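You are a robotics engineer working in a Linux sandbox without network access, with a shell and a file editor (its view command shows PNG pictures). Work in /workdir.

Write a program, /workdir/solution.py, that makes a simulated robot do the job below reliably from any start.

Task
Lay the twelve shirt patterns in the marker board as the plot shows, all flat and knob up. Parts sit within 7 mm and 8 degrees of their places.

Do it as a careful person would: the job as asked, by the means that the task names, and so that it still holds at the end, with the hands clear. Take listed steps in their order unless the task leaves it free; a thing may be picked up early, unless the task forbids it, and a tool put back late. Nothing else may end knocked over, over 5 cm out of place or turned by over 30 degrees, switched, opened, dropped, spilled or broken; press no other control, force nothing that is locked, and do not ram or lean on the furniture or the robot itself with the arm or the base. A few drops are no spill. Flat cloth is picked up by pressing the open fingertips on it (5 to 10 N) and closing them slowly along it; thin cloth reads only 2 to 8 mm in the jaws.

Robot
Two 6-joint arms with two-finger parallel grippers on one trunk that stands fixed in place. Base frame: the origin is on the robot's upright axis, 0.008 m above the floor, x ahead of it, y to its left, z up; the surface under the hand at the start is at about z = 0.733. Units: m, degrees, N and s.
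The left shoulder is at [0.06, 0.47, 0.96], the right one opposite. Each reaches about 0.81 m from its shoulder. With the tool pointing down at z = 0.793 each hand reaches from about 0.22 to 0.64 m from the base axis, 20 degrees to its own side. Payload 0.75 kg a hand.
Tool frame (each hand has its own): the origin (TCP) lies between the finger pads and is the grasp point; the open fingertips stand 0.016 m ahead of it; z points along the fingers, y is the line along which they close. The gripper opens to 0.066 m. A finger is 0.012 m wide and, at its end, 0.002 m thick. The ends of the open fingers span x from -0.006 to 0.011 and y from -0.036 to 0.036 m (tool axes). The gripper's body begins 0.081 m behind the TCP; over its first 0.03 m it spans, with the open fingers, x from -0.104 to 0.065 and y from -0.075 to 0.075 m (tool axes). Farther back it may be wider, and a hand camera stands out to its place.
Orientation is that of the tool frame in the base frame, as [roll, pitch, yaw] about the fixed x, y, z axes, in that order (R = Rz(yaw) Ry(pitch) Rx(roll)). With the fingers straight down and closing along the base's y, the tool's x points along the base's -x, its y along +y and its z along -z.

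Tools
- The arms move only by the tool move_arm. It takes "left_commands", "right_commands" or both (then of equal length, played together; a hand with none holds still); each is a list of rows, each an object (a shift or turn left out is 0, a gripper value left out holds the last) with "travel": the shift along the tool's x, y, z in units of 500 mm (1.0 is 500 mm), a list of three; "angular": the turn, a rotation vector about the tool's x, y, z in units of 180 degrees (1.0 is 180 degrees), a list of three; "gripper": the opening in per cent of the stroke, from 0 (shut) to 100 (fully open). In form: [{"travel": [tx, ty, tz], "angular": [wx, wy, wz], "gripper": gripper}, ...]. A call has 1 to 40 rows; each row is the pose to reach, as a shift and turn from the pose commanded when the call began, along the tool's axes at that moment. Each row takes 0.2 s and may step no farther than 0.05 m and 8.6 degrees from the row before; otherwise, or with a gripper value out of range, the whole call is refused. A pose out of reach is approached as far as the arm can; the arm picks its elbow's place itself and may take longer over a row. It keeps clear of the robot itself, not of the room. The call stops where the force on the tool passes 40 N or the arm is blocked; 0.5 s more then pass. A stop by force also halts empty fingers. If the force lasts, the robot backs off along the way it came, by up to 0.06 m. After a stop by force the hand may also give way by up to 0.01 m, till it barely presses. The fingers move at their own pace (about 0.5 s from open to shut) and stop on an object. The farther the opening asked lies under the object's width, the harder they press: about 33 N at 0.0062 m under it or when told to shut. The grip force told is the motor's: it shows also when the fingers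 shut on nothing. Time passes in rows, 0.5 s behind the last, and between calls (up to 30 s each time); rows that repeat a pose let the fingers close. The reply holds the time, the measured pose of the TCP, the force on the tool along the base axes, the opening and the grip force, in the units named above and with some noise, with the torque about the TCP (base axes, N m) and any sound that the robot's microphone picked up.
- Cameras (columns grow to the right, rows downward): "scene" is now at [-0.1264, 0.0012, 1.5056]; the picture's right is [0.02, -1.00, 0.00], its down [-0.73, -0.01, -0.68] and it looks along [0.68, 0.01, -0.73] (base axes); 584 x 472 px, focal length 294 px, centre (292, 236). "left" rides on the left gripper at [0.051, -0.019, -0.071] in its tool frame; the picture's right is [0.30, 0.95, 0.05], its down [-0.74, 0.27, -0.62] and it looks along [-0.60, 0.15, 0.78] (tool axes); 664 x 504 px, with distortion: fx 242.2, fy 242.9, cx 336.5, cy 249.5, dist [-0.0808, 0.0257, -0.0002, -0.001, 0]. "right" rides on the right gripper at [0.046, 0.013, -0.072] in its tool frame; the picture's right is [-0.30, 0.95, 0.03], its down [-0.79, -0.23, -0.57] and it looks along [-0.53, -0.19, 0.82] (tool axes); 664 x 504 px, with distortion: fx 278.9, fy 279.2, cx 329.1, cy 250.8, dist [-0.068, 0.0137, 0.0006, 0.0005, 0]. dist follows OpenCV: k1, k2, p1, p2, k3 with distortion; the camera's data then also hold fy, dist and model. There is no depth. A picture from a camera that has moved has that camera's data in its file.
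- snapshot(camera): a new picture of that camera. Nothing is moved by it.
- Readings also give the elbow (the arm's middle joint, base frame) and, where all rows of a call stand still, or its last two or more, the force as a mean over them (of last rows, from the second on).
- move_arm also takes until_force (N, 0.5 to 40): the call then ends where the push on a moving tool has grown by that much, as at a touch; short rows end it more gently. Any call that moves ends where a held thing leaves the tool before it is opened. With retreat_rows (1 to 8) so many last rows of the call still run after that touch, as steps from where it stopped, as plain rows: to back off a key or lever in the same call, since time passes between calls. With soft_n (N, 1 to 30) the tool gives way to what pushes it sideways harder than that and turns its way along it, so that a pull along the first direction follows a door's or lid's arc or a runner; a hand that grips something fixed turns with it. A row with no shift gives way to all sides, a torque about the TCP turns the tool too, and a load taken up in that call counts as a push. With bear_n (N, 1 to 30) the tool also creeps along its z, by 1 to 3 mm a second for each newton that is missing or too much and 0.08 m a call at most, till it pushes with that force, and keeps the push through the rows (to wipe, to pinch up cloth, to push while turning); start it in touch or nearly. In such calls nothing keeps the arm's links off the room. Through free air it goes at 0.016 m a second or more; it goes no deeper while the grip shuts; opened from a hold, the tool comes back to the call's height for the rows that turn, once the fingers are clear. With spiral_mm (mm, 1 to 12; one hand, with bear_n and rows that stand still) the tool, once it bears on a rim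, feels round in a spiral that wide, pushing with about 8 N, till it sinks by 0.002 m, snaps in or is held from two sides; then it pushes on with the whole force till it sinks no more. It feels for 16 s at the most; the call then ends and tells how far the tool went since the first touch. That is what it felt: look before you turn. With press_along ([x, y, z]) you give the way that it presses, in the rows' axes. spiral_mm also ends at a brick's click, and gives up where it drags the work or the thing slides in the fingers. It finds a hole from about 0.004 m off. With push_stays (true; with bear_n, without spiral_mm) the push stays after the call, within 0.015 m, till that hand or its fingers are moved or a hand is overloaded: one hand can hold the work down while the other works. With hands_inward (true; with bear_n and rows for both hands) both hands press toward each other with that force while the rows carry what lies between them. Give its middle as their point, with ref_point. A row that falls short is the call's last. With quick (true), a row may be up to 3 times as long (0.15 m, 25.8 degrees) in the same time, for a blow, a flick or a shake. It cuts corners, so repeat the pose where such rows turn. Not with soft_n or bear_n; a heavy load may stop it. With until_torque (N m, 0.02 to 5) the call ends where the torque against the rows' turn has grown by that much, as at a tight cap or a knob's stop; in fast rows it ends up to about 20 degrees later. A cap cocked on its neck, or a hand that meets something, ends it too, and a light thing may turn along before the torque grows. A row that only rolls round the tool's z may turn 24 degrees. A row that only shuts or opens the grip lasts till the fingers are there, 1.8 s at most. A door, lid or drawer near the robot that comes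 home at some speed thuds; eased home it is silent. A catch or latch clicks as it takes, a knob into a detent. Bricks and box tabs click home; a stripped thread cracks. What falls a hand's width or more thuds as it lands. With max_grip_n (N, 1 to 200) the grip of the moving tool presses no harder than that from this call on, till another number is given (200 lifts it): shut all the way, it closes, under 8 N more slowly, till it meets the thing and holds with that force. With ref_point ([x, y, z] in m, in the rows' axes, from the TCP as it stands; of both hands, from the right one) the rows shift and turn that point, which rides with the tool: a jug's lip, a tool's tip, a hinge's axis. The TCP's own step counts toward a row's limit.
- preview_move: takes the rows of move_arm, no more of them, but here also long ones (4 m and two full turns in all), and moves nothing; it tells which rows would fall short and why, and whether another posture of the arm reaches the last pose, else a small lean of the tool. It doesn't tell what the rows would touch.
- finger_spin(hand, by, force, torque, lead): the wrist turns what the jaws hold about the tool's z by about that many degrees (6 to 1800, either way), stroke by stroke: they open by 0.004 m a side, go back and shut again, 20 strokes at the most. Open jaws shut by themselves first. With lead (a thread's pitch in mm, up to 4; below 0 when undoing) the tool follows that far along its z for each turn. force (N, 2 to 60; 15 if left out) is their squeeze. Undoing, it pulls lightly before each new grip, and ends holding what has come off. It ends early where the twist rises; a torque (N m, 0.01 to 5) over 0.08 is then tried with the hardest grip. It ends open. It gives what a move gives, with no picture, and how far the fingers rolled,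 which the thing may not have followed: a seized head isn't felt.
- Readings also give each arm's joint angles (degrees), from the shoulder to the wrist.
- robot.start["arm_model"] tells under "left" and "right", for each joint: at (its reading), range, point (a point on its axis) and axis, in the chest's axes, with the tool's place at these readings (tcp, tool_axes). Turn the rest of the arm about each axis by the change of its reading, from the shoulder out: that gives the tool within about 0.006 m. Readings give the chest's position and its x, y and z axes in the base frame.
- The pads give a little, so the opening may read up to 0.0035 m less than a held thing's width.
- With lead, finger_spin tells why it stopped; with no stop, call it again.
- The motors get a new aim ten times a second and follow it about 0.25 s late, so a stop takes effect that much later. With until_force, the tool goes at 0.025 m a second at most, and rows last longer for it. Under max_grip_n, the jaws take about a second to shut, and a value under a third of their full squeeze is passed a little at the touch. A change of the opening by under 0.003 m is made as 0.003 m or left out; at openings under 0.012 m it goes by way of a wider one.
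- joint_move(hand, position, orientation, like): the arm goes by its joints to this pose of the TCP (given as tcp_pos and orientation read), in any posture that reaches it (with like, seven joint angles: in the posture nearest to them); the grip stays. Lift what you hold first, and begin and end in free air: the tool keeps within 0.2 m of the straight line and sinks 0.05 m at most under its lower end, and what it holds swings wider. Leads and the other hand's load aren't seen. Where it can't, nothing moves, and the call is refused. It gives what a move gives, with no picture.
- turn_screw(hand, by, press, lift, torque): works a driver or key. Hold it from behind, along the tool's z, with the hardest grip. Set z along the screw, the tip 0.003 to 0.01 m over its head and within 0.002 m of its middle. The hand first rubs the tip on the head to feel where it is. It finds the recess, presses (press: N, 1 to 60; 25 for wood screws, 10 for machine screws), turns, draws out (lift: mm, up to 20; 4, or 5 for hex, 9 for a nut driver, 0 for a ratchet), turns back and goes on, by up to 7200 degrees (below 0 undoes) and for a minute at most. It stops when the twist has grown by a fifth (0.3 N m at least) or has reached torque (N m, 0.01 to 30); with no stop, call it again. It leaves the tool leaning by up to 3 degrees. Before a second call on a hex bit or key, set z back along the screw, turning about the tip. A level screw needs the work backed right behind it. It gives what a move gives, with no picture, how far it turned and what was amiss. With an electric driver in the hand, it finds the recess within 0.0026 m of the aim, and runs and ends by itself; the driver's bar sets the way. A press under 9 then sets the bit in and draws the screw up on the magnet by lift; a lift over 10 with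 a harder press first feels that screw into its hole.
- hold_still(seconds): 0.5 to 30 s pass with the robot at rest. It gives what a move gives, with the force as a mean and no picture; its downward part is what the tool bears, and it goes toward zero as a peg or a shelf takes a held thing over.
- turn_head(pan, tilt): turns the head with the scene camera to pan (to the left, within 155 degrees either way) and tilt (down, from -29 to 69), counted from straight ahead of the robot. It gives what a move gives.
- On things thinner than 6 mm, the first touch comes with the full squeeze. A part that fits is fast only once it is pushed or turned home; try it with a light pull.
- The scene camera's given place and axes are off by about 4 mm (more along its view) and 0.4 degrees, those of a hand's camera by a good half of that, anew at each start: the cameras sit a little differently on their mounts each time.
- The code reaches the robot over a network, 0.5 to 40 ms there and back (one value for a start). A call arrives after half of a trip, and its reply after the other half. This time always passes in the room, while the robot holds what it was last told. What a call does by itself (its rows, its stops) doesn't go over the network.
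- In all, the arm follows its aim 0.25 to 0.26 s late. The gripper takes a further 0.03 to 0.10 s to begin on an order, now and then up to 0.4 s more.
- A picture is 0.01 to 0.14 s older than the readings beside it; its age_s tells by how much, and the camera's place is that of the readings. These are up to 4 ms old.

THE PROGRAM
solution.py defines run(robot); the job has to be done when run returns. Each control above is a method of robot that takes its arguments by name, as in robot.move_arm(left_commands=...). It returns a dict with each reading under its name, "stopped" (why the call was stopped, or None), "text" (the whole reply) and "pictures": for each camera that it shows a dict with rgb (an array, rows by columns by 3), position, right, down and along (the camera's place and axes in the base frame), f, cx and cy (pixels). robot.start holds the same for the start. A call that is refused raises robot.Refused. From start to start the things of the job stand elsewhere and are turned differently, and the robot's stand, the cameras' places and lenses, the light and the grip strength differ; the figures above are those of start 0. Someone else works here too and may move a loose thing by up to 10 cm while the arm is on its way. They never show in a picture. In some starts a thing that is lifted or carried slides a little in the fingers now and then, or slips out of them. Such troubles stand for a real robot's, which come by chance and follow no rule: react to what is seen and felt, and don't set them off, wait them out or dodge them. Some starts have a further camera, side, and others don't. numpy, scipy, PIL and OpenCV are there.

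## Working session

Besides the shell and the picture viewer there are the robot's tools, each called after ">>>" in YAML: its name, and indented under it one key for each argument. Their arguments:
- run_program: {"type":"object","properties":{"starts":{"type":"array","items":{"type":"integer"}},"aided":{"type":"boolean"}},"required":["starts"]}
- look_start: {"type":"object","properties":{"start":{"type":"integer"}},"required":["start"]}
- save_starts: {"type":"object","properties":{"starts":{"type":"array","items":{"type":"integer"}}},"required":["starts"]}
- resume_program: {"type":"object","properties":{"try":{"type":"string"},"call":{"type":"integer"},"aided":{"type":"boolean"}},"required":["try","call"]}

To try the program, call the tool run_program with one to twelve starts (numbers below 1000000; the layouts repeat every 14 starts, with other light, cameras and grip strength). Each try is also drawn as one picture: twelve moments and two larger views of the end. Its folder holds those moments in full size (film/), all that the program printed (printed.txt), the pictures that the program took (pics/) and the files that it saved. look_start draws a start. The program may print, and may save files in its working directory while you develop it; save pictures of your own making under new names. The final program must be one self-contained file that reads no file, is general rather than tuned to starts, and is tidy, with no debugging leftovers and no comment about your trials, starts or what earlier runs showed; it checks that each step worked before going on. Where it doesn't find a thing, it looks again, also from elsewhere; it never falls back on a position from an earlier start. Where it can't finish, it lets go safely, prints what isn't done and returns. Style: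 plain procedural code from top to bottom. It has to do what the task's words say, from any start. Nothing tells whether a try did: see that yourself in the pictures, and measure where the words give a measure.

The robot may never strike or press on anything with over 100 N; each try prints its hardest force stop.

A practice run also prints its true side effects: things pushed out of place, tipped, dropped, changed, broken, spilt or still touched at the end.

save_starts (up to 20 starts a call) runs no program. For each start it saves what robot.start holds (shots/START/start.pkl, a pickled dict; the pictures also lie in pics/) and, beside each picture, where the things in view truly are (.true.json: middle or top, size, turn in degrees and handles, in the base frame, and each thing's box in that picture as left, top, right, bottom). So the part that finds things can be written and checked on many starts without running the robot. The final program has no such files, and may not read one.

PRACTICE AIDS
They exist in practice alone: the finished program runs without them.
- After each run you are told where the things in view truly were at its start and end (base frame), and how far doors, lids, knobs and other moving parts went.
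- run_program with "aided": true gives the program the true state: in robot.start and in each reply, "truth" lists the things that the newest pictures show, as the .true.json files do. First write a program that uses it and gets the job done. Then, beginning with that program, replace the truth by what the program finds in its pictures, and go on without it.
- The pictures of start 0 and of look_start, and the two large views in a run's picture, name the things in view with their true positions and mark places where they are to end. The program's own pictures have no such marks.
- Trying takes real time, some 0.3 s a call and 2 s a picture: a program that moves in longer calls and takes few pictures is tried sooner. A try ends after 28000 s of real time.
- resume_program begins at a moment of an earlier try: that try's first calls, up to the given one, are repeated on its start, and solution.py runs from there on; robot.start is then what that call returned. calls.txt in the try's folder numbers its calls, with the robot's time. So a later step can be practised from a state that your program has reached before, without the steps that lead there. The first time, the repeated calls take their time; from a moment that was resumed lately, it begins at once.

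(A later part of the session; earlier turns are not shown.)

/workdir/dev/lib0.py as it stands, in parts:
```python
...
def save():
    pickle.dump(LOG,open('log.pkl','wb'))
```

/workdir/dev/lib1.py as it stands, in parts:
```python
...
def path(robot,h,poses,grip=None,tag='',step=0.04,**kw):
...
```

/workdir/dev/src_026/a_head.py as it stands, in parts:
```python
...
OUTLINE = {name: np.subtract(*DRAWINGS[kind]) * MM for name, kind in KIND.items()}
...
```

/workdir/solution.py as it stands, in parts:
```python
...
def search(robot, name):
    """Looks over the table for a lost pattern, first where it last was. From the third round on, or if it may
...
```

>>> run_program:
  starts: [600,601,602,603,604,605,606,607,608,609,610,611]
  aided: false

```text
start 600: the program ran to its end; ended at 1104 s after 675 calls; force stops 0; side effects: none; picture: runs/027_start600/film.png
truly, at the start (base frame, m): back pattern middle [0.311, -0.44, 0.741], turned 66.0 degrees; front pattern middle [0.342, 0.31, 0.741], turned -81.0 degrees; front pattern middle [0.269, -0.186, 0.741], turned 92.0 degrees; sleeve pattern middle [0.465, 0.339, 0.741], turned -85.0 degrees; sleeve pattern middle [0.464, -0.209, 0.741], turned -104.0 degrees; yoke pattern middle [0.574, -0.345, 0.741], turned -141.0 degrees; collar pattern middle [0.393, -0.298, 0.741], turned -154.0 degrees; collar stand pattern middle [0.232, 0.523, 0.741], turned 16.0 degrees; cuff pattern middle [0.695, 0.363, 0.741], turned -139.0 degrees; cuff pattern middle [0.429, 0.442, 0.741], turned 175.0 degrees; pocket pattern middle [0.229, 0.402, 0.741], turned 59.0 degrees; pocket pattern middle [0.463, 0.576, 0.741], turned 112.0 degrees
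truly, at the end (base frame, m): back pattern middle [0.338, 0.106, 0.751], turned -88.0 degrees; front pattern middle [0.43, 0.107, 0.751], turned -89.0 degrees; front pattern middle [0.491, 0.108, 0.751], turned 91.0 degrees; sleeve pattern middle [0.404, -0.026, 0.751], turned 91.0 degrees; sleeve pattern middle [0.327, -0.028, 0.751], turned -89.0 degrees; yoke pattern middle [0.457, -0.012, 0.751], turned -89.0 degrees; collar pattern middle [0.479, -0.01, 0.751], turned -89.0 degrees; collar stand pattern middle [0.495, -0.014, 0.751], turned -90.0 degrees; cuff pattern middle [0.515, 0.011, 0.751], turned -89.0 degrees; cuff pattern middle [0.514, -0.039, 0.751], turned -88.0 degrees; pocket pattern middle [0.488, -0.073, 0.751], turned -89.0 degrees; pocket pattern middle [0.455, -0.073, 0.751], turned -89.0 degrees
All twelve patterns lie flat in their places.

start 601: the program ran to its end; ended at 793 s after 490 calls; force stops 0; side effects: none; picture: runs/027_start601/film.png
truly, at the start (base frame, m): back pattern middle [0.558, 0.294, 0.746], turned -142.0 degrees; front pattern middle [0.242, -0.185, 0.746], turned -94.0 degrees; front pattern middle [0.416, 0.307, 0.746], turned 76.0 degrees; sleeve pattern middle [0.539, -0.272, 0.746], turned 94.0 degrees; sleeve pattern middle [0.412, -0.208, 0.746], turned -71.0 degrees; yoke pattern middle [0.471, -0.451, 0.746], turned -84.0 degrees; collar pattern middle [0.387, -0.395, 0.746], turned 28.0 degrees; collar stand pattern middle [0.243, 0.242, 0.746], turned -75.0 degrees; cuff pattern middle [0.386, 0.495, 0.746], turned 70.0 degrees; cuff pattern middle [0.312, 0.378, 0.746], turned 134.0 degrees; pocket pattern middle [0.496, 0.516, 0.746], turned 44.0 degrees; pocket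 pattern middle [0.347, 0.426, 0.746], turned 66.0 degrees; marker plot middle [0.723, -0.045, 0.866], turned -86.0 degrees
truly, at the end (base frame, m): back pattern middle [0.35, 0.121, 0.757], turned -94.0 degrees; front pattern middle [0.445, 0.117, 0.757], turned -94.0 degrees; front pattern middle [0.511, 0.109, 0.757], turned 86.0 degrees; sleeve pattern middle [0.406, -0.022, 0.757], turned 86.0 degrees; sleeve pattern middle [0.324, -0.018, 0.757], turned -93.0 degrees; yoke pattern middle [0.467, -0.012, 0.757], turned -94.0 degrees; collar pattern middle [0.488, -0.012, 0.757], turned -93.0 degrees; collar stand pattern middle [0.506, -0.014, 0.757], turned -94.0 degrees; cuff pattern middle [0.523, -0.048, 0.757], turned -94.0 degrees; cuff pattern middle [0.525, 0.005, 0.757], turned -94.0 degrees; pocket pattern middle [0.455, -0.075, 0.757], turned -94.0 degrees; pocket pattern middle [0.49, -0.077, 0.757], turned -93.0 degrees; overlock thread cone middle [0.411, -0.786, 0.791], turned -94.0 degrees; cone dish middle [0.317, -0.781, 0.745], turned -94.0 degrees
All twelve patterns lie flat in their places.

start 602: the program ran to its end; ended at 763 s after 471 calls; force stops 0; side effects: none; picture: runs/027_start602/film.png
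truly, at the start (base frame, m): back pattern middle [0.524, 0.354, 0.742], turned -51.0 degrees; front pattern middle [0.236, -0.344, 0.742], turned -92.0 degrees; front pattern middle [0.57, -0.176, 0.742], turned -123.0 degrees; sleeve pattern middle [0.367, 0.337, 0.742], turned 97.0 degrees; sleeve pattern middle [0.35, -0.142, 0.742], turned 122.0 degrees; yoke pattern middle [0.274, 0.138, 0.742], turned -94.0 degrees; collar pattern middle [0.436, -0.407, 0.742], turned 104.0 degrees; collar stand pattern middle [0.494, -0.37, 0.742], turned -68.0 degrees; cuff pattern middle [0.627, 0.483, 0.742], turned -100.0 degrees; cuff pattern middle [0.276, 0.374, 0.742], turned 92.0 degrees; pocket pattern middle [0.425, 0.436, 0.742], turned 65.0 degrees; pocket pattern middle [0.301, 0.467, 0.742], turned -178.0 degrees; marker plot middle [0.769, 0.13, 0.873], turned -94.0 degrees
truly, at the end (base frame, m): back pattern middle [0.377, 0.123, 0.751], turned -95.0 degrees; front pattern middle [0.467, 0.116, 0.751], turned -95.0 degrees; front pattern middle [0.526, 0.111, 0.751], turned 85.0 degrees; sleeve pattern middle [0.352, -0.005, 0.751], turned -95.0 degrees; sleeve pattern middle [0.425, -0.009, 0.751], turned 85.0 degrees; yoke pattern middle [0.48, -0.002, 0.751], turned -95.0 degrees; collar pattern middle [0.5, -0.002, 0.751], turned -95.0 degrees; collar stand pattern middle [0.517, -0.005, 0.751], turned -95.0 degrees; cuff pattern middle [0.538, 0.012, 0.751], turned -95.0 degrees; cuff pattern middle [0.533, -0.036, 0.751], turned -95.0 degrees; pocket pattern middle [0.503, -0.063, 0.751], turned -94.0 degrees; pocket pattern middle [0.47, -0.061, 0.751], turned -95.0 degrees; overlock thread cone middle [0.414, -0.779, 0.791], turned -95.0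 degrees; cone dish middle [0.32, -0.773, 0.742], turned -95.0 degrees
All twelve patterns lie flat in their places.

start 603: the program ran to its end; ended at 867 s after 529 calls; force stops 0; side effects: none; picture: runs/027_start603/film.png
truly, at the start (base frame, m): back pattern middle [0.49, 0.303, 0.742], turned 95.0 degrees; front pattern middle [0.361, -0.322, 0.742], turned 126.0 degrees; front pattern middle [0.303, 0.197, 0.742], turned 70.0 degrees; sleeve pattern middle [0.598, -0.271, 0.742], turned -103.0 degrees; sleeve pattern middle [0.485, -0.238, 0.742], turned -69.0 degrees; yoke pattern middle [0.522, -0.477, 0.742], turned 38.0 degrees; collar pattern middle [0.345, 0.323, 0.742], turned -4.0 degrees; collar stand pattern middle [0.777, -0.437, 0.742], turned 177.0 degrees; cuff pattern middle [0.37, 0.451, 0.742], turned 154.0 degrees; cuff pattern middle [0.456, 0.432, 0.742], turned 124.0 degrees; pocket pattern middle [0.292, 0.367, 0.742], turned 88.0 degrees; pocket pattern middle [0.305, -0.028, 0.742], turned 66.0 degrees; marker plot middle [0.771, 0.016, 0.863], turned -84.0 degrees
truly, at the end (base frame, m): back pattern middle [0.405, 0.015, 0.751], turned -83.0 degrees; front pattern middle [0.491, 0.027, 0.751], turned -82.0 degrees; front pattern middle [0.55, 0.034, 0.751], turned 98.0 degrees; sleeve pattern middle [0.407, -0.114, 0.751], turned -83.0 degrees; sleeve pattern middle [0.481, -0.104, 0.751], turned 97.0 degrees; yoke pattern middle [0.531, -0.083, 0.751], turned -83.0 degrees; collar pattern middle [0.554, -0.08, 0.751], turned -82.0 degrees; collar stand pattern middle [0.569, -0.078, 0.751], turned -82.0 degrees; cuff pattern middle [0.59, -0.106, 0.751], turned 97.0 degrees; cuff pattern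 middle [0.584, -0.057, 0.751], turned 97.0 degrees; pocket pattern middle [0.565, -0.139, 0.751], turned -83.0 degrees; pocket pattern middle [0.536, -0.142, 0.751], turned -83.0 degrees
All twelve patterns lie flat in their places.

start 604: the program ran to its end; ended at 931 s after 561 calls; force stops 0; side effects: none; picture: runs/027_start604/film.png
truly, at the start (base frame, m): back pattern middle [0.592, -0.238, 0.745], turned 21.0 degrees; front pattern middle [0.325, -0.309, 0.745], turned -55.0 degrees; front pattern middle [0.316, 0.176, 0.745], turned 13.0 degrees; sleeve pattern middle [0.481, 0.294, 0.745], turned 22.0 degrees; sleeve pattern middle [0.46, -0.291, 0.745], turned -92.0 degrees; yoke pattern middle [0.222, 0.307, 0.745], turned 73.0 degrees; collar pattern middle [0.48, -0.4, 0.745], turned -151.0 degrees; collar stand pattern middle [0.751, -0.263, 0.745], turned 166.0 degrees; cuff pattern middle [0.2, 0.395, 0.745], turned 5.0 degrees; cuff pattern middle [0.422, 0.385, 0.745], turned 128.0 degrees; pocket pattern middle [0.251, 0.457, 0.745], turned 89.0 degrees; pocket pattern middle [0.562, 0.372, 0.745], turned -51.0 degrees; marker plot middle [0.771, 0.045, 0.865], turned -79.0 degrees
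truly, at the end (base frame, m): back pattern middle [0.371, 0.033, 0.755], turned -82.0 degrees; front pattern middle [0.459, 0.047, 0.755], turned -82.0 degrees; front pattern middle [0.518, 0.056, 0.755], turned 98.0 degrees; sleeve pattern middle [0.376, -0.097, 0.755], turned -82.0 degrees; sleeve pattern middle [0.449, -0.083, 0.755], turned 98.0 degrees; yoke pattern middle [0.5, -0.063, 0.755], turned -82.0 degrees; collar pattern middle [0.522, -0.06, 0.755], turned -82.0 degrees; collar stand pattern middle [0.538, -0.059, 0.755], turned -81.0 degrees; cuff pattern middle [0.558, -0.085, 0.755], turned 99.0 degrees; cuff pattern middle [0.552, -0.036, 0.755], turned -82.0 degrees; pocket pattern middle [0.504, -0.123, 0.755], turned -82.0 degrees; pocket pattern middle [0.535, -0.118, 0.755], turned -82.0 degrees
All twelve patterns lie flat in their places.

start 605: the program ran to its end; ended at 933 s after 558 calls; force stops 0; side effects: none; picture: runs/027_start605/film.png
truly, at the start (base frame, m): back pattern middle [0.538, 0.431, 0.744], turned -163.0 degrees; front pattern middle [0.445, -0.177, 0.744], turned -98.0 degrees; front pattern middle [0.32, -0.191, 0.744], turned 103.0 degrees; sleeve pattern middle [0.327, 0.472, 0.744], turned 143.0 degrees; sleeve pattern middle [0.565, -0.345, 0.744], turned 36.0 degrees; yoke pattern middle [0.26, 0.282, 0.744], turned 109.0 degrees; collar pattern middle [0.412, -0.342, 0.744], turned 88.0 degrees; collar stand pattern middle [0.373, -0.367, 0.744], turned 94.0 degrees; cuff pattern middle [0.654, 0.493, 0.744], turned -100.0 degrees; cuff pattern middle [0.608, 0.193, 0.744], turned -96.0 degrees; pocket pattern middle [0.532, 0.307, 0.744], turned -93.0 degrees; pocket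 pattern middle [0.313, 0.285, 0.744], turned 18.0 degrees
truly, at the end (base frame, m): back pattern middle [0.363, 0.148, 0.754], turned -87.0 degrees; front pattern middle [0.46, 0.152, 0.754], turned -87.0 degrees; front pattern middle [0.527, 0.154, 0.754], turned 93.0 degrees; sleeve pattern middle [0.436, 0.008, 0.754], turned 93.0 degrees; sleeve pattern middle [0.351, 0.004, 0.754], turned -87.0 degrees; yoke pattern middle [0.494, 0.026, 0.754], turned -88.0 degrees; collar pattern middle [0.517, 0.028, 0.754], turned -87.0 degrees; collar stand pattern middle [0.536, 0.029, 0.754], turned -87.0 degrees; cuff pattern middle [0.557, -0.003, 0.754], turned -87.0 degrees; cuff pattern middle [0.554, 0.049, 0.754], turned -87.0 degrees; pocket pattern middle [0.527, -0.037, 0.754], turned -87.0 degrees; pocket pattern middle [0.491, -0.039, 0.754], turned -87.0 degrees; cone dish middle [0.433, -0.754, 0.742], turned -87.0 degrees; overlock thread cone middle [0.527, -0.749, 0.791], turned -87.0 degrees
The right front slipped out of the fingers.
All twelve patterns lie flat in their places.

start 606: the program ran to its end; ended at 1117 s after 651 calls; force stops 0; side effects: none; picture: runs/027_start606/film.png
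truly, at the start (base frame, m): back pattern middle [0.683, 0.271, 0.743], turned 125.0 degrees; front pattern middle [0.557, -0.24, 0.743], turned -53.0 degrees; front pattern middle [0.518, 0.28, 0.743], turned 52.0 degrees; sleeve pattern middle [0.291, -0.235, 0.743], turned 88.0 degrees; sleeve pattern middle [0.41, -0.243, 0.743], turned -97.0 degrees; yoke pattern middle [0.384, -0.354, 0.743], turned 37.0 degrees; collar pattern middle [0.254, -0.409, 0.743], turned 61.0 degrees; collar stand pattern middle [0.323, 0.165, 0.743], turned 102.0 degrees; cuff pattern middle [0.575, 0.404, 0.743], turned -12.0 degrees; cuff pattern middle [0.373, 0.375, 0.743], turned -86.0 degrees; pocket pattern middle [0.37, 0.291, 0.743], turned -55.0 degrees; pocket pattern middle [0.416, 0.433, 0.743], turned -107.0 degrees
truly, at the end (base frame, m): back pattern middle [0.43, 0.089, 0.752], turned -102.0 degrees; front pattern middle [0.517, 0.073, 0.752], turned -102.0 degrees; front pattern middle [0.577, 0.058, 0.752], turned 78.0 degrees; sleeve pattern middle [0.462, -0.048, 0.752], turned 78.0 degrees; sleeve pattern middle [0.386, -0.036, 0.752], turned -102.0 degrees; yoke pattern middle [0.517, -0.049, 0.752], turned -102.0 degrees; collar pattern middle [0.537, -0.05, 0.752], turned -102.0 degrees; collar stand pattern middle [0.556, -0.057, 0.752], turned -102.0 degrees; cuff pattern middle [0.577, -0.04, 0.752], turned 78.0 degrees; cuff pattern middle [0.567, -0.087, 0.752], turned -102.0 degrees; pocket pattern middle [0.533, -0.112, 0.752], turned -102.0 degrees; pocket pattern middle [0.501, -0.105, 0.752], turned -102.0 degrees; overlock thread cone middle [0.357, -0.811, 0.788], turned -102.0 degrees; cone dish middle [0.265, -0.793, 0.742], turned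 -102.0 degrees
The cuff 2 slipped out of the fingers.
All twelve patterns lie flat in their places.

start 607: the program ran to its end; ended at 1137 s after 686 calls; force stops 0; side effects: none; picture: runs/027_start607/film.png
truly, at the start (base frame, m): back pattern middle [0.48, 0.337, 0.746], turned 115.0 degrees; front pattern middle [0.581, -0.323, 0.746], turned 78.0 degrees; front pattern middle [0.298, 0.14, 0.746], turned 10.0 degrees; sleeve pattern middle [0.318, -0.296, 0.746], turned 91.0 degrees; sleeve pattern middle [0.438, -0.404, 0.746], turned -96.0 degrees; yoke pattern middle [0.593, -0.467, 0.746], turned -21.0 degrees; collar pattern middle [0.261, 0.024, 0.746], turned 85.0 degrees; collar stand pattern middle [0.471, -0.573, 0.746], turned 89.0 degrees; cuff pattern middle [0.565, 0.124, 0.746], turned -103.0 degrees; cuff pattern middle [0.707, 0.196, 0.746], turned 131.0 degrees; pocket pattern middle [0.494, 0.183, 0.746], turned -116.0 degrees; pocket pattern middle [0.293, 0.287, 0.746], turned 8.0 degrees
truly, at the end (base frame, m): back pattern middle [0.376, -0.016, 0.756], turned -88.0 degrees; front pattern middle [0.468, -0.013, 0.756], turned -88.0 degrees; front pattern middle [0.53, -0.014, 0.756], turned 92.0 degrees; sleeve pattern middle [0.442, -0.145, 0.756], turned 92.0 degrees; sleeve pattern middle [0.366, -0.15, 0.756], turned -88.0 degrees; yoke pattern middle [0.498, -0.131, 0.756], turned -88.0 degrees; collar pattern middle [0.519, -0.131, 0.756], turned -88.0 degrees; collar stand pattern middle [0.535, -0.131, 0.756], turned -88.0 degrees; cuff pattern middle [0.553, -0.11, 0.756], turned 92.0 degrees; cuff pattern middle [0.554, -0.161, 0.756], turned 92.0 degrees; pocket pattern middle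 [0.529, -0.189, 0.756], turned -87.0 degrees; pocket pattern middle [0.494, -0.192, 0.756], turned -88.0 degrees
All twelve patterns lie flat in their places.

start 608: the program ran to its end; ended at 1280 s after 658 calls; force stops 0; side effects: none; picture: runs/027_start608/film.png
truly, at the start (base frame, m): back pattern middle [0.55, 0.304, 0.747], turned -78.0 degrees; front pattern middle [0.49, 0.477, 0.747], turned -1.0 degrees; front pattern middle [0.365, -0.309, 0.747], turned 97.0 degrees; sleeve pattern middle [0.638, -0.412, 0.747], turned -122.0 degrees; sleeve pattern middle [0.527, -0.244, 0.747], turned -68.0 degrees; yoke pattern middle [0.681, -0.214, 0.747], turned -18.0 degrees; collar pattern middle [0.424, 0.246, 0.747], turned -180.0 degrees; collar stand pattern middle [0.443, -0.417, 0.747], turned -172.0 degrees; cuff pattern middle [0.323, 0.139, 0.747], turned -68.0 degrees; cuff pattern middle [0.609, 0.519, 0.747], turned 125.0 degrees; pocket pattern middle [0.541, 0.184, 0.747], turned 28.0 degrees; pocket pattern middle [0.689, 0.308, 0.747], turned -17.0 degrees
truly, at the end (base frame, m): back pattern middle [0.435, 0.073, 0.757], turned -90.0 degrees; front pattern middle [0.529, 0.073, 0.757], turned -91.0 degrees; front pattern middle [0.591, 0.071, 0.757], turned 90.0 degrees; sleeve pattern middle [0.42, -0.063, 0.757], turned -91.0 degrees; sleeve pattern middle [0.498, -0.061, 0.757], turned 90.0 degrees; yoke pattern middle [0.553, -0.048, 0.757], turned -90.0 degrees; collar pattern middle [0.576, -0.047, 0.757], turned -91.0 degrees; collar stand pattern middle [0.593, -0.049, 0.757], turned -90.0 degrees; cuff pattern middle [0.611, -0.08, 0.757], turned -91.0 degrees; cuff pattern middle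 [0.612, -0.029, 0.757], turned -90.0 degrees; pocket pattern middle [0.583, -0.11, 0.757], turned -90.0 degrees; pocket pattern middle [0.549, -0.11, 0.757], turned -91.0 degrees
All twelve patterns lie flat in their places.

start 609: the program ran to its end; ended at 908 s after 523 calls; force stops 0; side effects: none; picture: runs/027_start609/film.png
truly, at the start (base frame, m): back pattern middle [0.706, -0.186, 0.741], turned 2.0 degrees; front pattern middle [0.575, 0.394, 0.741], turned -165.0 degrees; front pattern middle [0.376, 0.321, 0.741], turned 80.0 degrees; sleeve pattern middle [0.333, -0.204, 0.741], turned 82.0 degrees; sleeve pattern middle [0.459, -0.132, 0.741], turned 3.0 degrees; yoke pattern middle [0.295, 0.325, 0.741], turned -130.0 degrees; collar pattern middle [0.317, -0.424, 0.741], turned 75.0 degrees; collar stand pattern middle [0.632, -0.322, 0.741], turned 113.0 degrees; cuff pattern middle [0.469, 0.47, 0.741], turned -30.0 degrees; cuff pattern middle [0.618, 0.272, 0.741], turned 161.0 degrees; pocket pattern middle [0.318, 0.493, 0.741], turned 108.0 degrees; pocket pattern middle [0.64, 0.503, 0.741], turned -123.0 degrees
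truly, at the end (base frame, m): back pattern middle [0.388, 0.141, 0.752], turned -91.0 degrees; front pattern middle [0.485, 0.139, 0.752], turned -92.0 degrees; front pattern middle [0.552, 0.138, 0.752], turned 89.0 degrees; sleeve pattern middle [0.368, 0.0, 0.752], turned -91.0 degrees; sleeve pattern middle [0.45, -0.001, 0.752], turned 89.0 degrees; yoke pattern middle [0.51, 0.012, 0.752], turned -91.0 degrees; collar pattern middle [0.531, 0.01, 0.752], turned -92.0 degrees; collar stand pattern middle [0.549, 0.009, 0.752], turned -92.0 degrees; cuff pattern middle [0.569, -0.022, 0.752], turned -92.0 degrees; cuff pattern middle [0.571, 0.033, 0.752], turned 89.0 degrees; pocket pattern middle [0.502, -0.052, 0.752], turned -92.0 degrees; pocket pattern middle [0.538, -0.053, 0.752], turned -91.0 degrees; overlock thread cone middle [0.483, -0.763, 0.786], turned -92.0 degrees; cone dish middle [0.389, -0.762, 0.74], turned -92.0 degrees
All twelve patterns lie flat in their places.

start 610: the program ran to its end; ended at 911 s after 503 calls; force stops 0; side effects: none; picture: runs/027_start610/film.png
truly, at the start (base frame, m): back pattern middle [0.67, 0.438, 0.747], turned 107.0 degrees; front pattern middle [0.401, 0.224, 0.747], turned -145.0 degrees; front pattern middle [0.369, -0.357, 0.747], turned -108.0 degrees; sleeve pattern middle [0.557, -0.27, 0.747], turned -56.0 degrees; sleeve pattern middle [0.25, -0.285, 0.747], turned 67.0 degrees; yoke pattern middle [0.263, 0.303, 0.747], turned 162.0 degrees; collar pattern middle [0.554, -0.39, 0.747], turned 142.0 degrees; collar stand pattern middle [0.404, -0.467, 0.747], turned -20.0 degrees; cuff pattern middle [0.502, 0.416, 0.747], turned -37.0 degrees; cuff pattern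 middle [0.39, 0.313, 0.747], turned -78.0 degrees; pocket pattern middle [0.574, 0.21, 0.747], turned -89.0 degrees; pocket pattern middle [0.32, 0.472, 0.747], turned -75.0 degrees; marker plot middle [0.753, 0.022, 0.874], turned -94.0 degrees
truly, at the end (base frame, m): back pattern middle [0.367, 0.064, 0.757], turned -93.0 degrees; front pattern middle [0.458, 0.061, 0.757], turned -93.0 degrees; front pattern middle [0.519, 0.056, 0.757], turned 87.0 degrees; sleeve pattern middle [0.422, -0.07, 0.757], turned 87.0 degrees; sleeve pattern middle [0.344, -0.067, 0.757], turned -93.0 degrees; yoke pattern middle [0.477, -0.06, 0.757], turned -94.0 degrees; collar pattern middle [0.498, -0.061, 0.757], turned -93.0 degrees; collar stand pattern middle [0.514, -0.062, 0.757], turned -93.0 degrees; cuff pattern middle [0.534, -0.042, 0.757], turned -93.0 degrees; cuff pattern middle [0.531, -0.093, 0.757], turned 87.0 degrees; pocket pattern middle [0.503, -0.12, 0.757], turned -93.0 degrees; pocket pattern middle [0.468, -0.12, 0.757], turned -94.0 degrees
All twelve patterns lie flat in their places.

start 611: the program ran to its end; ended at 1387 s after 676 calls; force stops 0; side effects: none; picture: runs/027_start611/film.png
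truly, at the start (base frame, m): back pattern middle [0.715, 0.326, 0.743], turned 6.0 degrees; front pattern middle [0.29, -0.264, 0.743], turned 99.0 degrees; front pattern middle [0.312, -0.508, 0.743], turned 60.0 degrees; sleeve pattern middle [0.416, 0.219, 0.743], turned 60.0 degrees; sleeve pattern middle [0.42, -0.269, 0.743], turned 83.0 degrees; yoke pattern middle [0.271, 0.032, 0.743], turned 80.0 degrees; collar pattern middle [0.517, -0.421, 0.743], turned 24.0 degrees; collar stand pattern middle [0.496, -0.497, 0.743], turned -2.0 degrees; cuff pattern middle [0.623, 0.092, 0.743], turned 80.0 degrees; cuff pattern middle [0.312, 0.137, 0.743], turned -70.0 degrees; pocket pattern middle [0.365, 0.47, 0.743], turned -100.0 degrees; pocket pattern middle [0.322, 0.243, 0.743], turned 76.0 degrees
truly, at the end (base frame, m): back pattern middle [0.395, 0.02, 0.752], turned -92.0 degrees; front pattern middle [0.486, 0.02, 0.752], turned -92.0 degrees; front pattern middle [0.547, 0.015, 0.752], turned 88.0 degrees; sleeve pattern middle [0.377, -0.111, 0.752], turned -92.0 degrees; sleeve pattern middle [0.453, -0.112, 0.752], turned 88.0 degrees; yoke pattern middle [0.508, -0.099, 0.752], turned -93.0 degrees; collar pattern middle [0.529, -0.1, 0.752], turned -91.0 degrees; collar stand pattern middle [0.546, -0.1, 0.752], turned -92.0 degrees; cuff pattern middle [0.563, -0.132, 0.752], turned -92.0 degrees; cuff pattern middle [0.563, -0.08, 0.752], turned -92.0 degrees; pocket pattern middle [0.531, -0.16, 0.752], turned -92.0 degrees; pocket pattern middle [0.501, -0.16, 0.752], turned -92.0 degrees
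The right front slipped out of the fingers.
All twelve patterns lie flat in their places.
```

```bash
cd /workdir; ls runs/027_start600 | head; cat > dev/fit027.py <<'E'
import numpy as np, itertools
R={600:[(.338,.106,-88),(.43,.107,-89),(.491,.108,91),(.404,-.026,91),(.327,-.028,-89),(.457,-.012,-89),(.479,-.01,-89),(.495,-.014,-90),(.515,.011,-89),(.514,-.039,-88),(.488,-.073,-89),(.455,-.073,-89)],
601:[(.35,.121,-94),(.445,.117,-94),(.511,.109,86),(.406,-.022,86),(.324,-.018,-93),(.467,-.012,-94),(.488,-.012,-93),(.506,-.014,-94),(.523,-.048,-94),(.525,.005,-94),(.455,-.075,-94),(.49,-.077,-93)],
602:[(.377,.123,-95),(.467,.116,-95),(.526,.111,85),(.352,-.005,-95),(.425,-.009,85),(.48,-.002,-95),(.5,-.002,-95),(.517,-.005,-95),(.538,.012,-95),(.533,-.036,-95),(.503,-.063,-94),(.47,-.061,-95)],
603:[(.405,.015,-83),(.491,.027,-82),(.55,.034,98),(.407,-.114,-83),(.481,-.104,97),(.531,-.083,-83),(.554,-.08,-82),(.569,-.078,-82),(.59,-.106,97),(.584,-.057,97),(.565,-.139,-83),(.536,-.142,-83)],
604:[(.371,.033,-82),(.459,.047,-82),(.518,.056,98),(.376,-.097,-82),(.449,-.083,98),(.5,-.063,-82),(.522,-.06,-82),(.538,-.059,-81),(.558,-.085,99),(.552,-.036,-82),(.504,-.123,-82),(.535,-.118,-82)],
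605:[(.363,.148,-87),(.46,.152,-87),(.527,.154,93),(.436,.008,93),(.351,.004,-87),(.494,.026,-88),(.517,.028,-87),(.536,.029,-87),(.557,-.003,-87),(.554,.049,-87),(.527,-.037,-87),(.491,-.039,-87)],
606:[(.43,.089,-102),(.517,.073,-102),(.577,.058,78),(.462,-.048,78),(.386,-.036,-102),(.517,-.049,-102),(.537,-.05,-102),(.556,-.057,-102),(.577,-.04,78),(.567,-.087,-102),(.533,-.112,-102),(.501,-.105,-102)],
607:[(.376,-.016,-88),(.468,-.013,-88),(.53,-.014,92),(.442,-.145,92),(.366,-.15,-88),(.498,-.131,-88),(.519,-.131,-88),(.535,-.131,-88),(.553,-.11,92),(.554,-.161,92),(.529,-.189,-87),(.494,-.192,-88)],
608:[(.435,.073,-90),(.529,.073,-91),(.591,.071,90),(.42,-.063,-91),(.498,-.061,90),(.553,-.048,-90),(.576,-.047,-91),(.593,-.049,-90),(.611,-.08,-91),(.612,-.029,-90),(.583,-.11,-90),(.549,-.11,-91)],
609:[(.388,.141,-91),(.485,.139,-92),(.552,.138,89),(.368,0,-91),(.45,-.001,89),(.51,.012,-91),(.531,.01,-92),(.549,.009,-92),(.569,-.022,-92),(.571,.033,89),(.502,-.052,-92),(.538,-.053,-91)],
610:[(.367,.064,-93),(.458,.061,-93),(.519,.056,87),(.422,-.07,87),(.344,-.067,-93),(.477,-.06,-94),(.498,-.061,-93),(.514,-.062,-93),(.534,-.042,-93),(.531,-.093,87),(.503,-.12,-93),(.468,-.12,-94)],
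611:[(.395,.02,-92),(.486,.02,-92),(.547,.015,88),(.377,-.111,-92),(.453,-.112,88),(.508,-.099,-93),(.529,-.1,-91),(.546,-.1,-92),(.563,-.132,-92),(.563,-.08,-92),(.531,-.16,-92),(.501,-.16,-92)]}
import sys; sys.path.insert(0,'/workdir'); import solution as S
names=['back','left front','right front','sleeve 1','sleeve 2','yoke','collar','collar stand','cuff 1','cuff 2','pocket 1','pocket 2']
K=[(-64.75,-64.5,0),(-67,26.75,0),(-57,92,180),(77,-2.25,180),(75,-81.25,0),(61,51,0),(43,77.25,0),(80.5,95.25,0),(39.5,115,0),(92,115,0),(124,85,0),(124,51,0)]
N=np.array([np.array(k[:2])+(1 if k[2]==0 else -1)*(S.OUTLINE[n].max(0)+S.OUTLINE[n].min(0))*500 for n,k in zip(names,K)])
n=N[:,0]+1j*N[:,1]
for s,r in R.items():
    r=np.array(r); best=None
    for a,b,c in itertools.product((0,1),repeat=3):
        i=[0,1,2,3+a,4-a,5,6,7,8+b,9-b,10+c,11-c]
        p=(r[i,0]+1j*r[i,1])*1000
        A=np.c_[n,np.ones(12)]; x=np.linalg.lstsq(A,p,rcond=None)[0]; e=abs(A@x-p)
        if best is None or e.sum()<best[0].sum(): best=(e,x,i)
    e,x,i=best
    d=r[i,2]-np.degrees(np.angle(x[0]))-np.array([k[2] for k in K])
    m=np.array([180 if 'cuff' in q else 360 for q in names]); d=(d+m/2)%m-m/2
    print(s,'scale %.3f'%abs(x[0]),'max off %.1f mm (%s)'%(e.max(),names[e.argmax()]),'max turn %.1f'%abs(d).max())
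E
python3 dev/fit027.py; rm -rf __pycache__
```

```text
calls.txt
film
film.png
pics
printed.txt
solution.py
600 scale 0.966 max off 3.9 mm (collar stand) max turn 1.1
601 scale 1.019 max off 2.2 mm (yoke) max turn 0.7
602 scale 0.940 max off 2.3 mm (collar) max turn 1.1
603 scale 0.932 max off 1.6 mm (right front) max turn 0.7
604 scale 0.936 max off 2.4 mm (sleeve 1) max turn 0.6
605 scale 1.037 max off 2.2 mm (cuff 1) max turn 0.6
606 scale 0.950 max off 2.8 mm (collar) max turn 0.2
607 scale 0.962 max off 3.5 mm (pocket 1) max turn 1.3
608 scale 0.980 max off 2.0 mm (sleeve 1) max turn 0.7
609 scale 1.029 max off 2.5 mm (collar stand) max turn 0.5
610 scale 0.960 max off 2.6 mm (pocket 1) max turn 1.0
611 scale 0.952 max off 2.2 mm (left front) max turn 1.4
```

View /workdir/runs/027_start611/film.png

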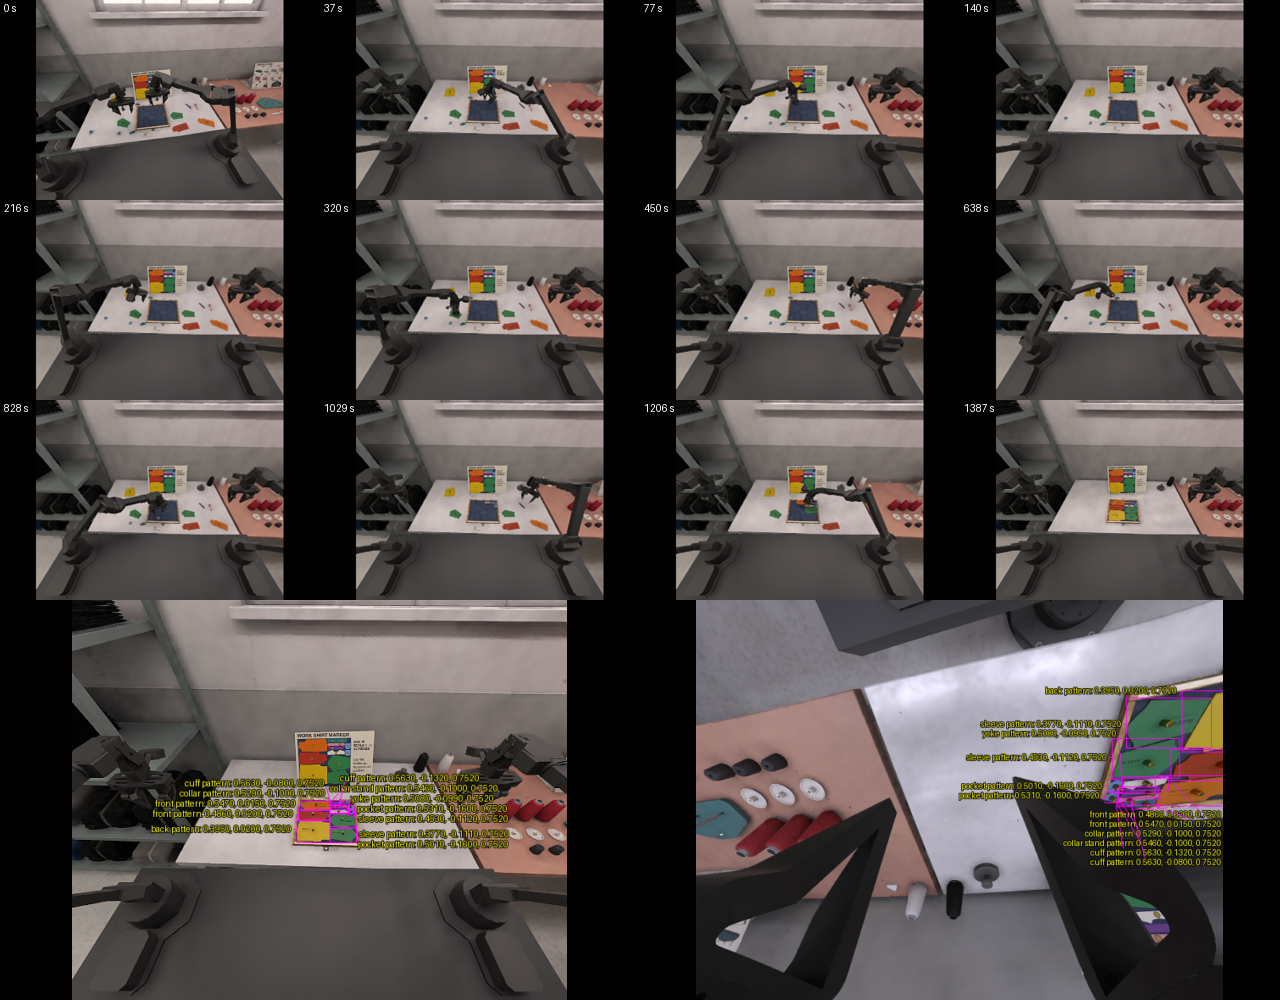

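```bash
cd /workdir; cmp solution.py runs/027_start611/solution.py && echo identical; ls runs/027_start600/pics | tail -8; python3 - <<'E'
import glob,re
from PIL import Image,ImageDraw
W,H=498,378
M=Image.new('RGB',(W*4,H*3))
for i,s in enumerate(range(600,612)):
    f=[p for p in glob.glob(f'runs/027_start{s}/pics/*') if re.search(r'(left|right)\.(png|jpg)$',p)]
    f.sort(key=lambda p:int(re.search(r'(\d+)_[a-z]+\.',p.split('/')[-1]).group(1)))
    im=Image.open(f[-1]).convert('RGB').resize((W,H)); ImageDraw.Draw(im).text((4,4),f'{s} {f[-1].split("/")[-1]}',fill='yellow')
    M.paste(im,(i%4*W,i//4*H))
M.save('dev/end027.png')
E
```

```text
identical
717_right.json
717_right.png
720_right.json
720_right.png
722_right.json
722_right.png
726_left.json
726_left.png
```

View /workdir/dev/end027.png

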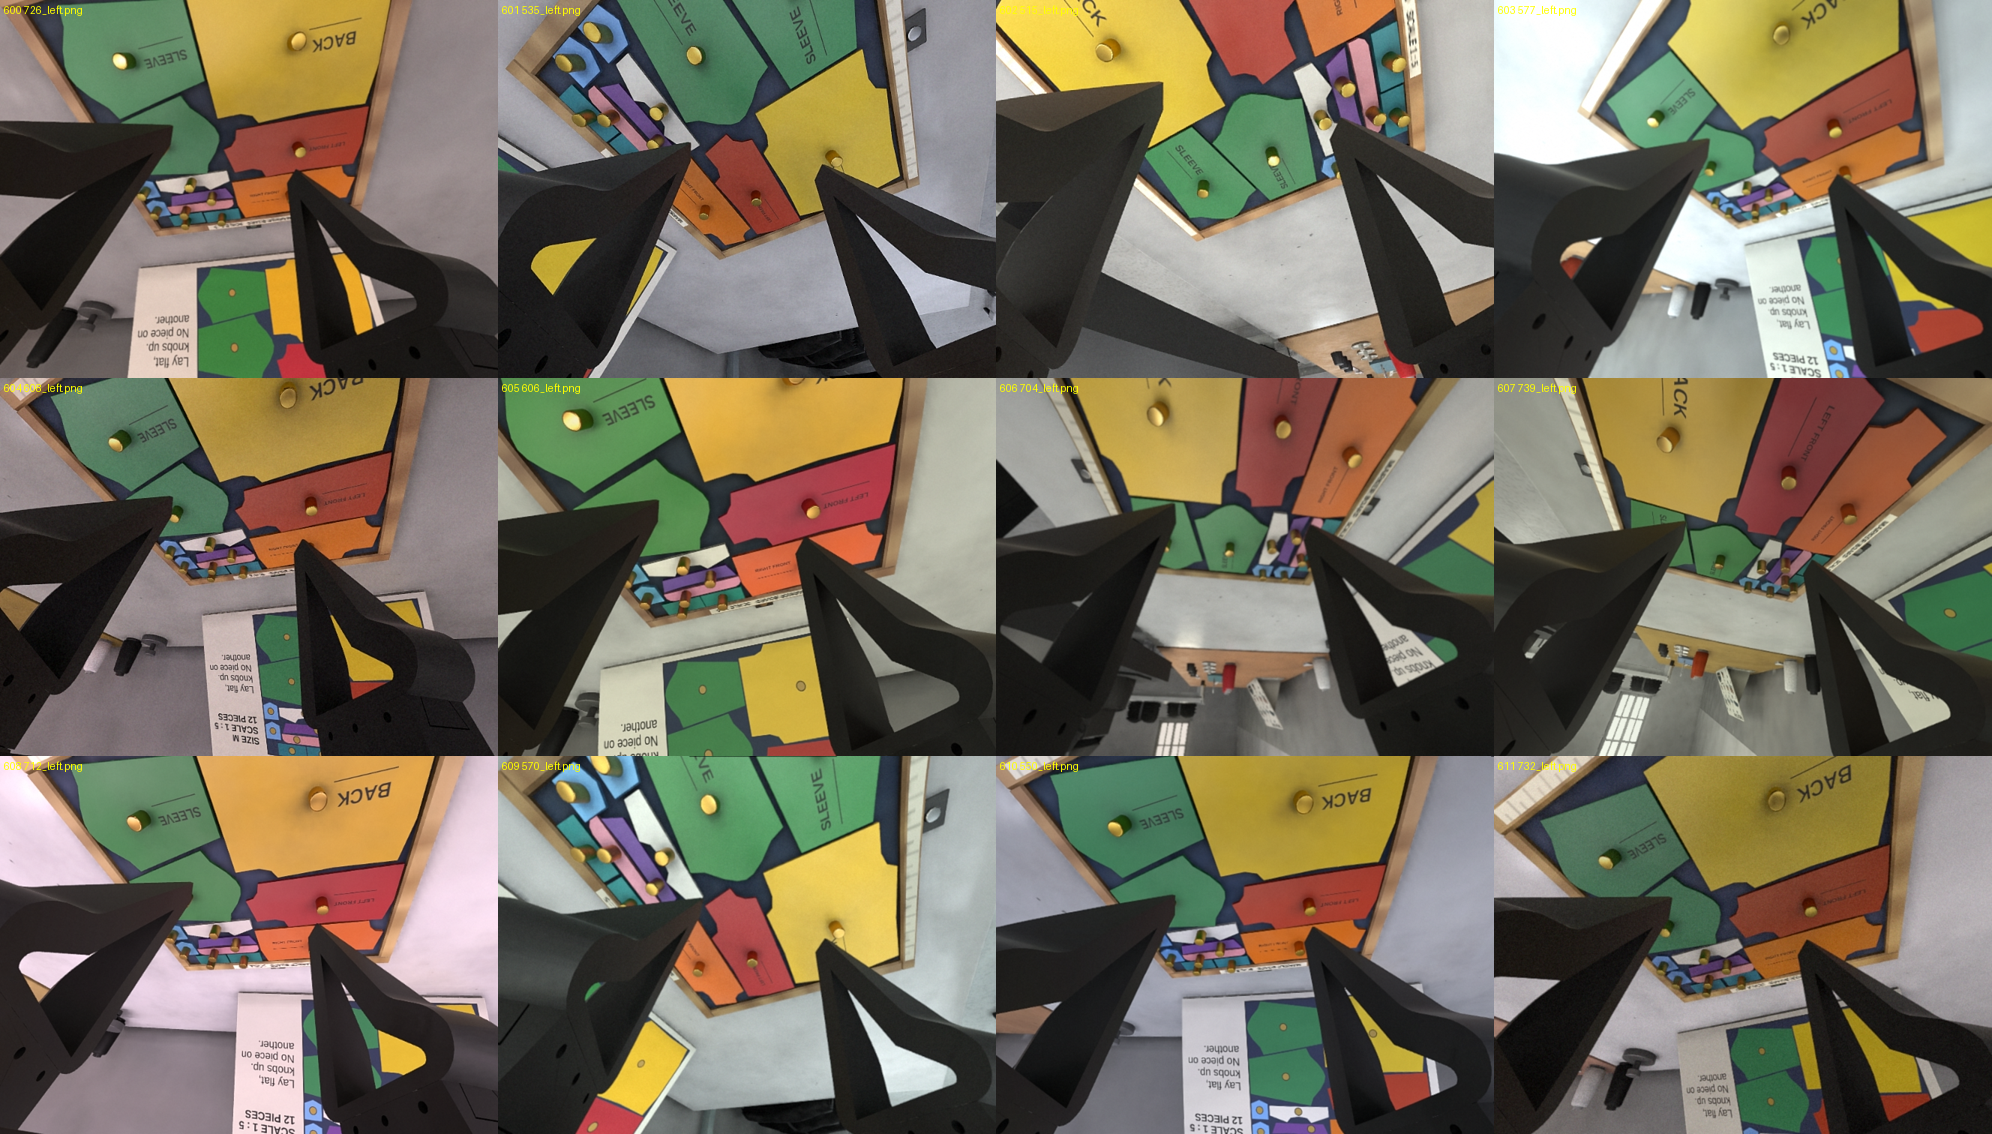

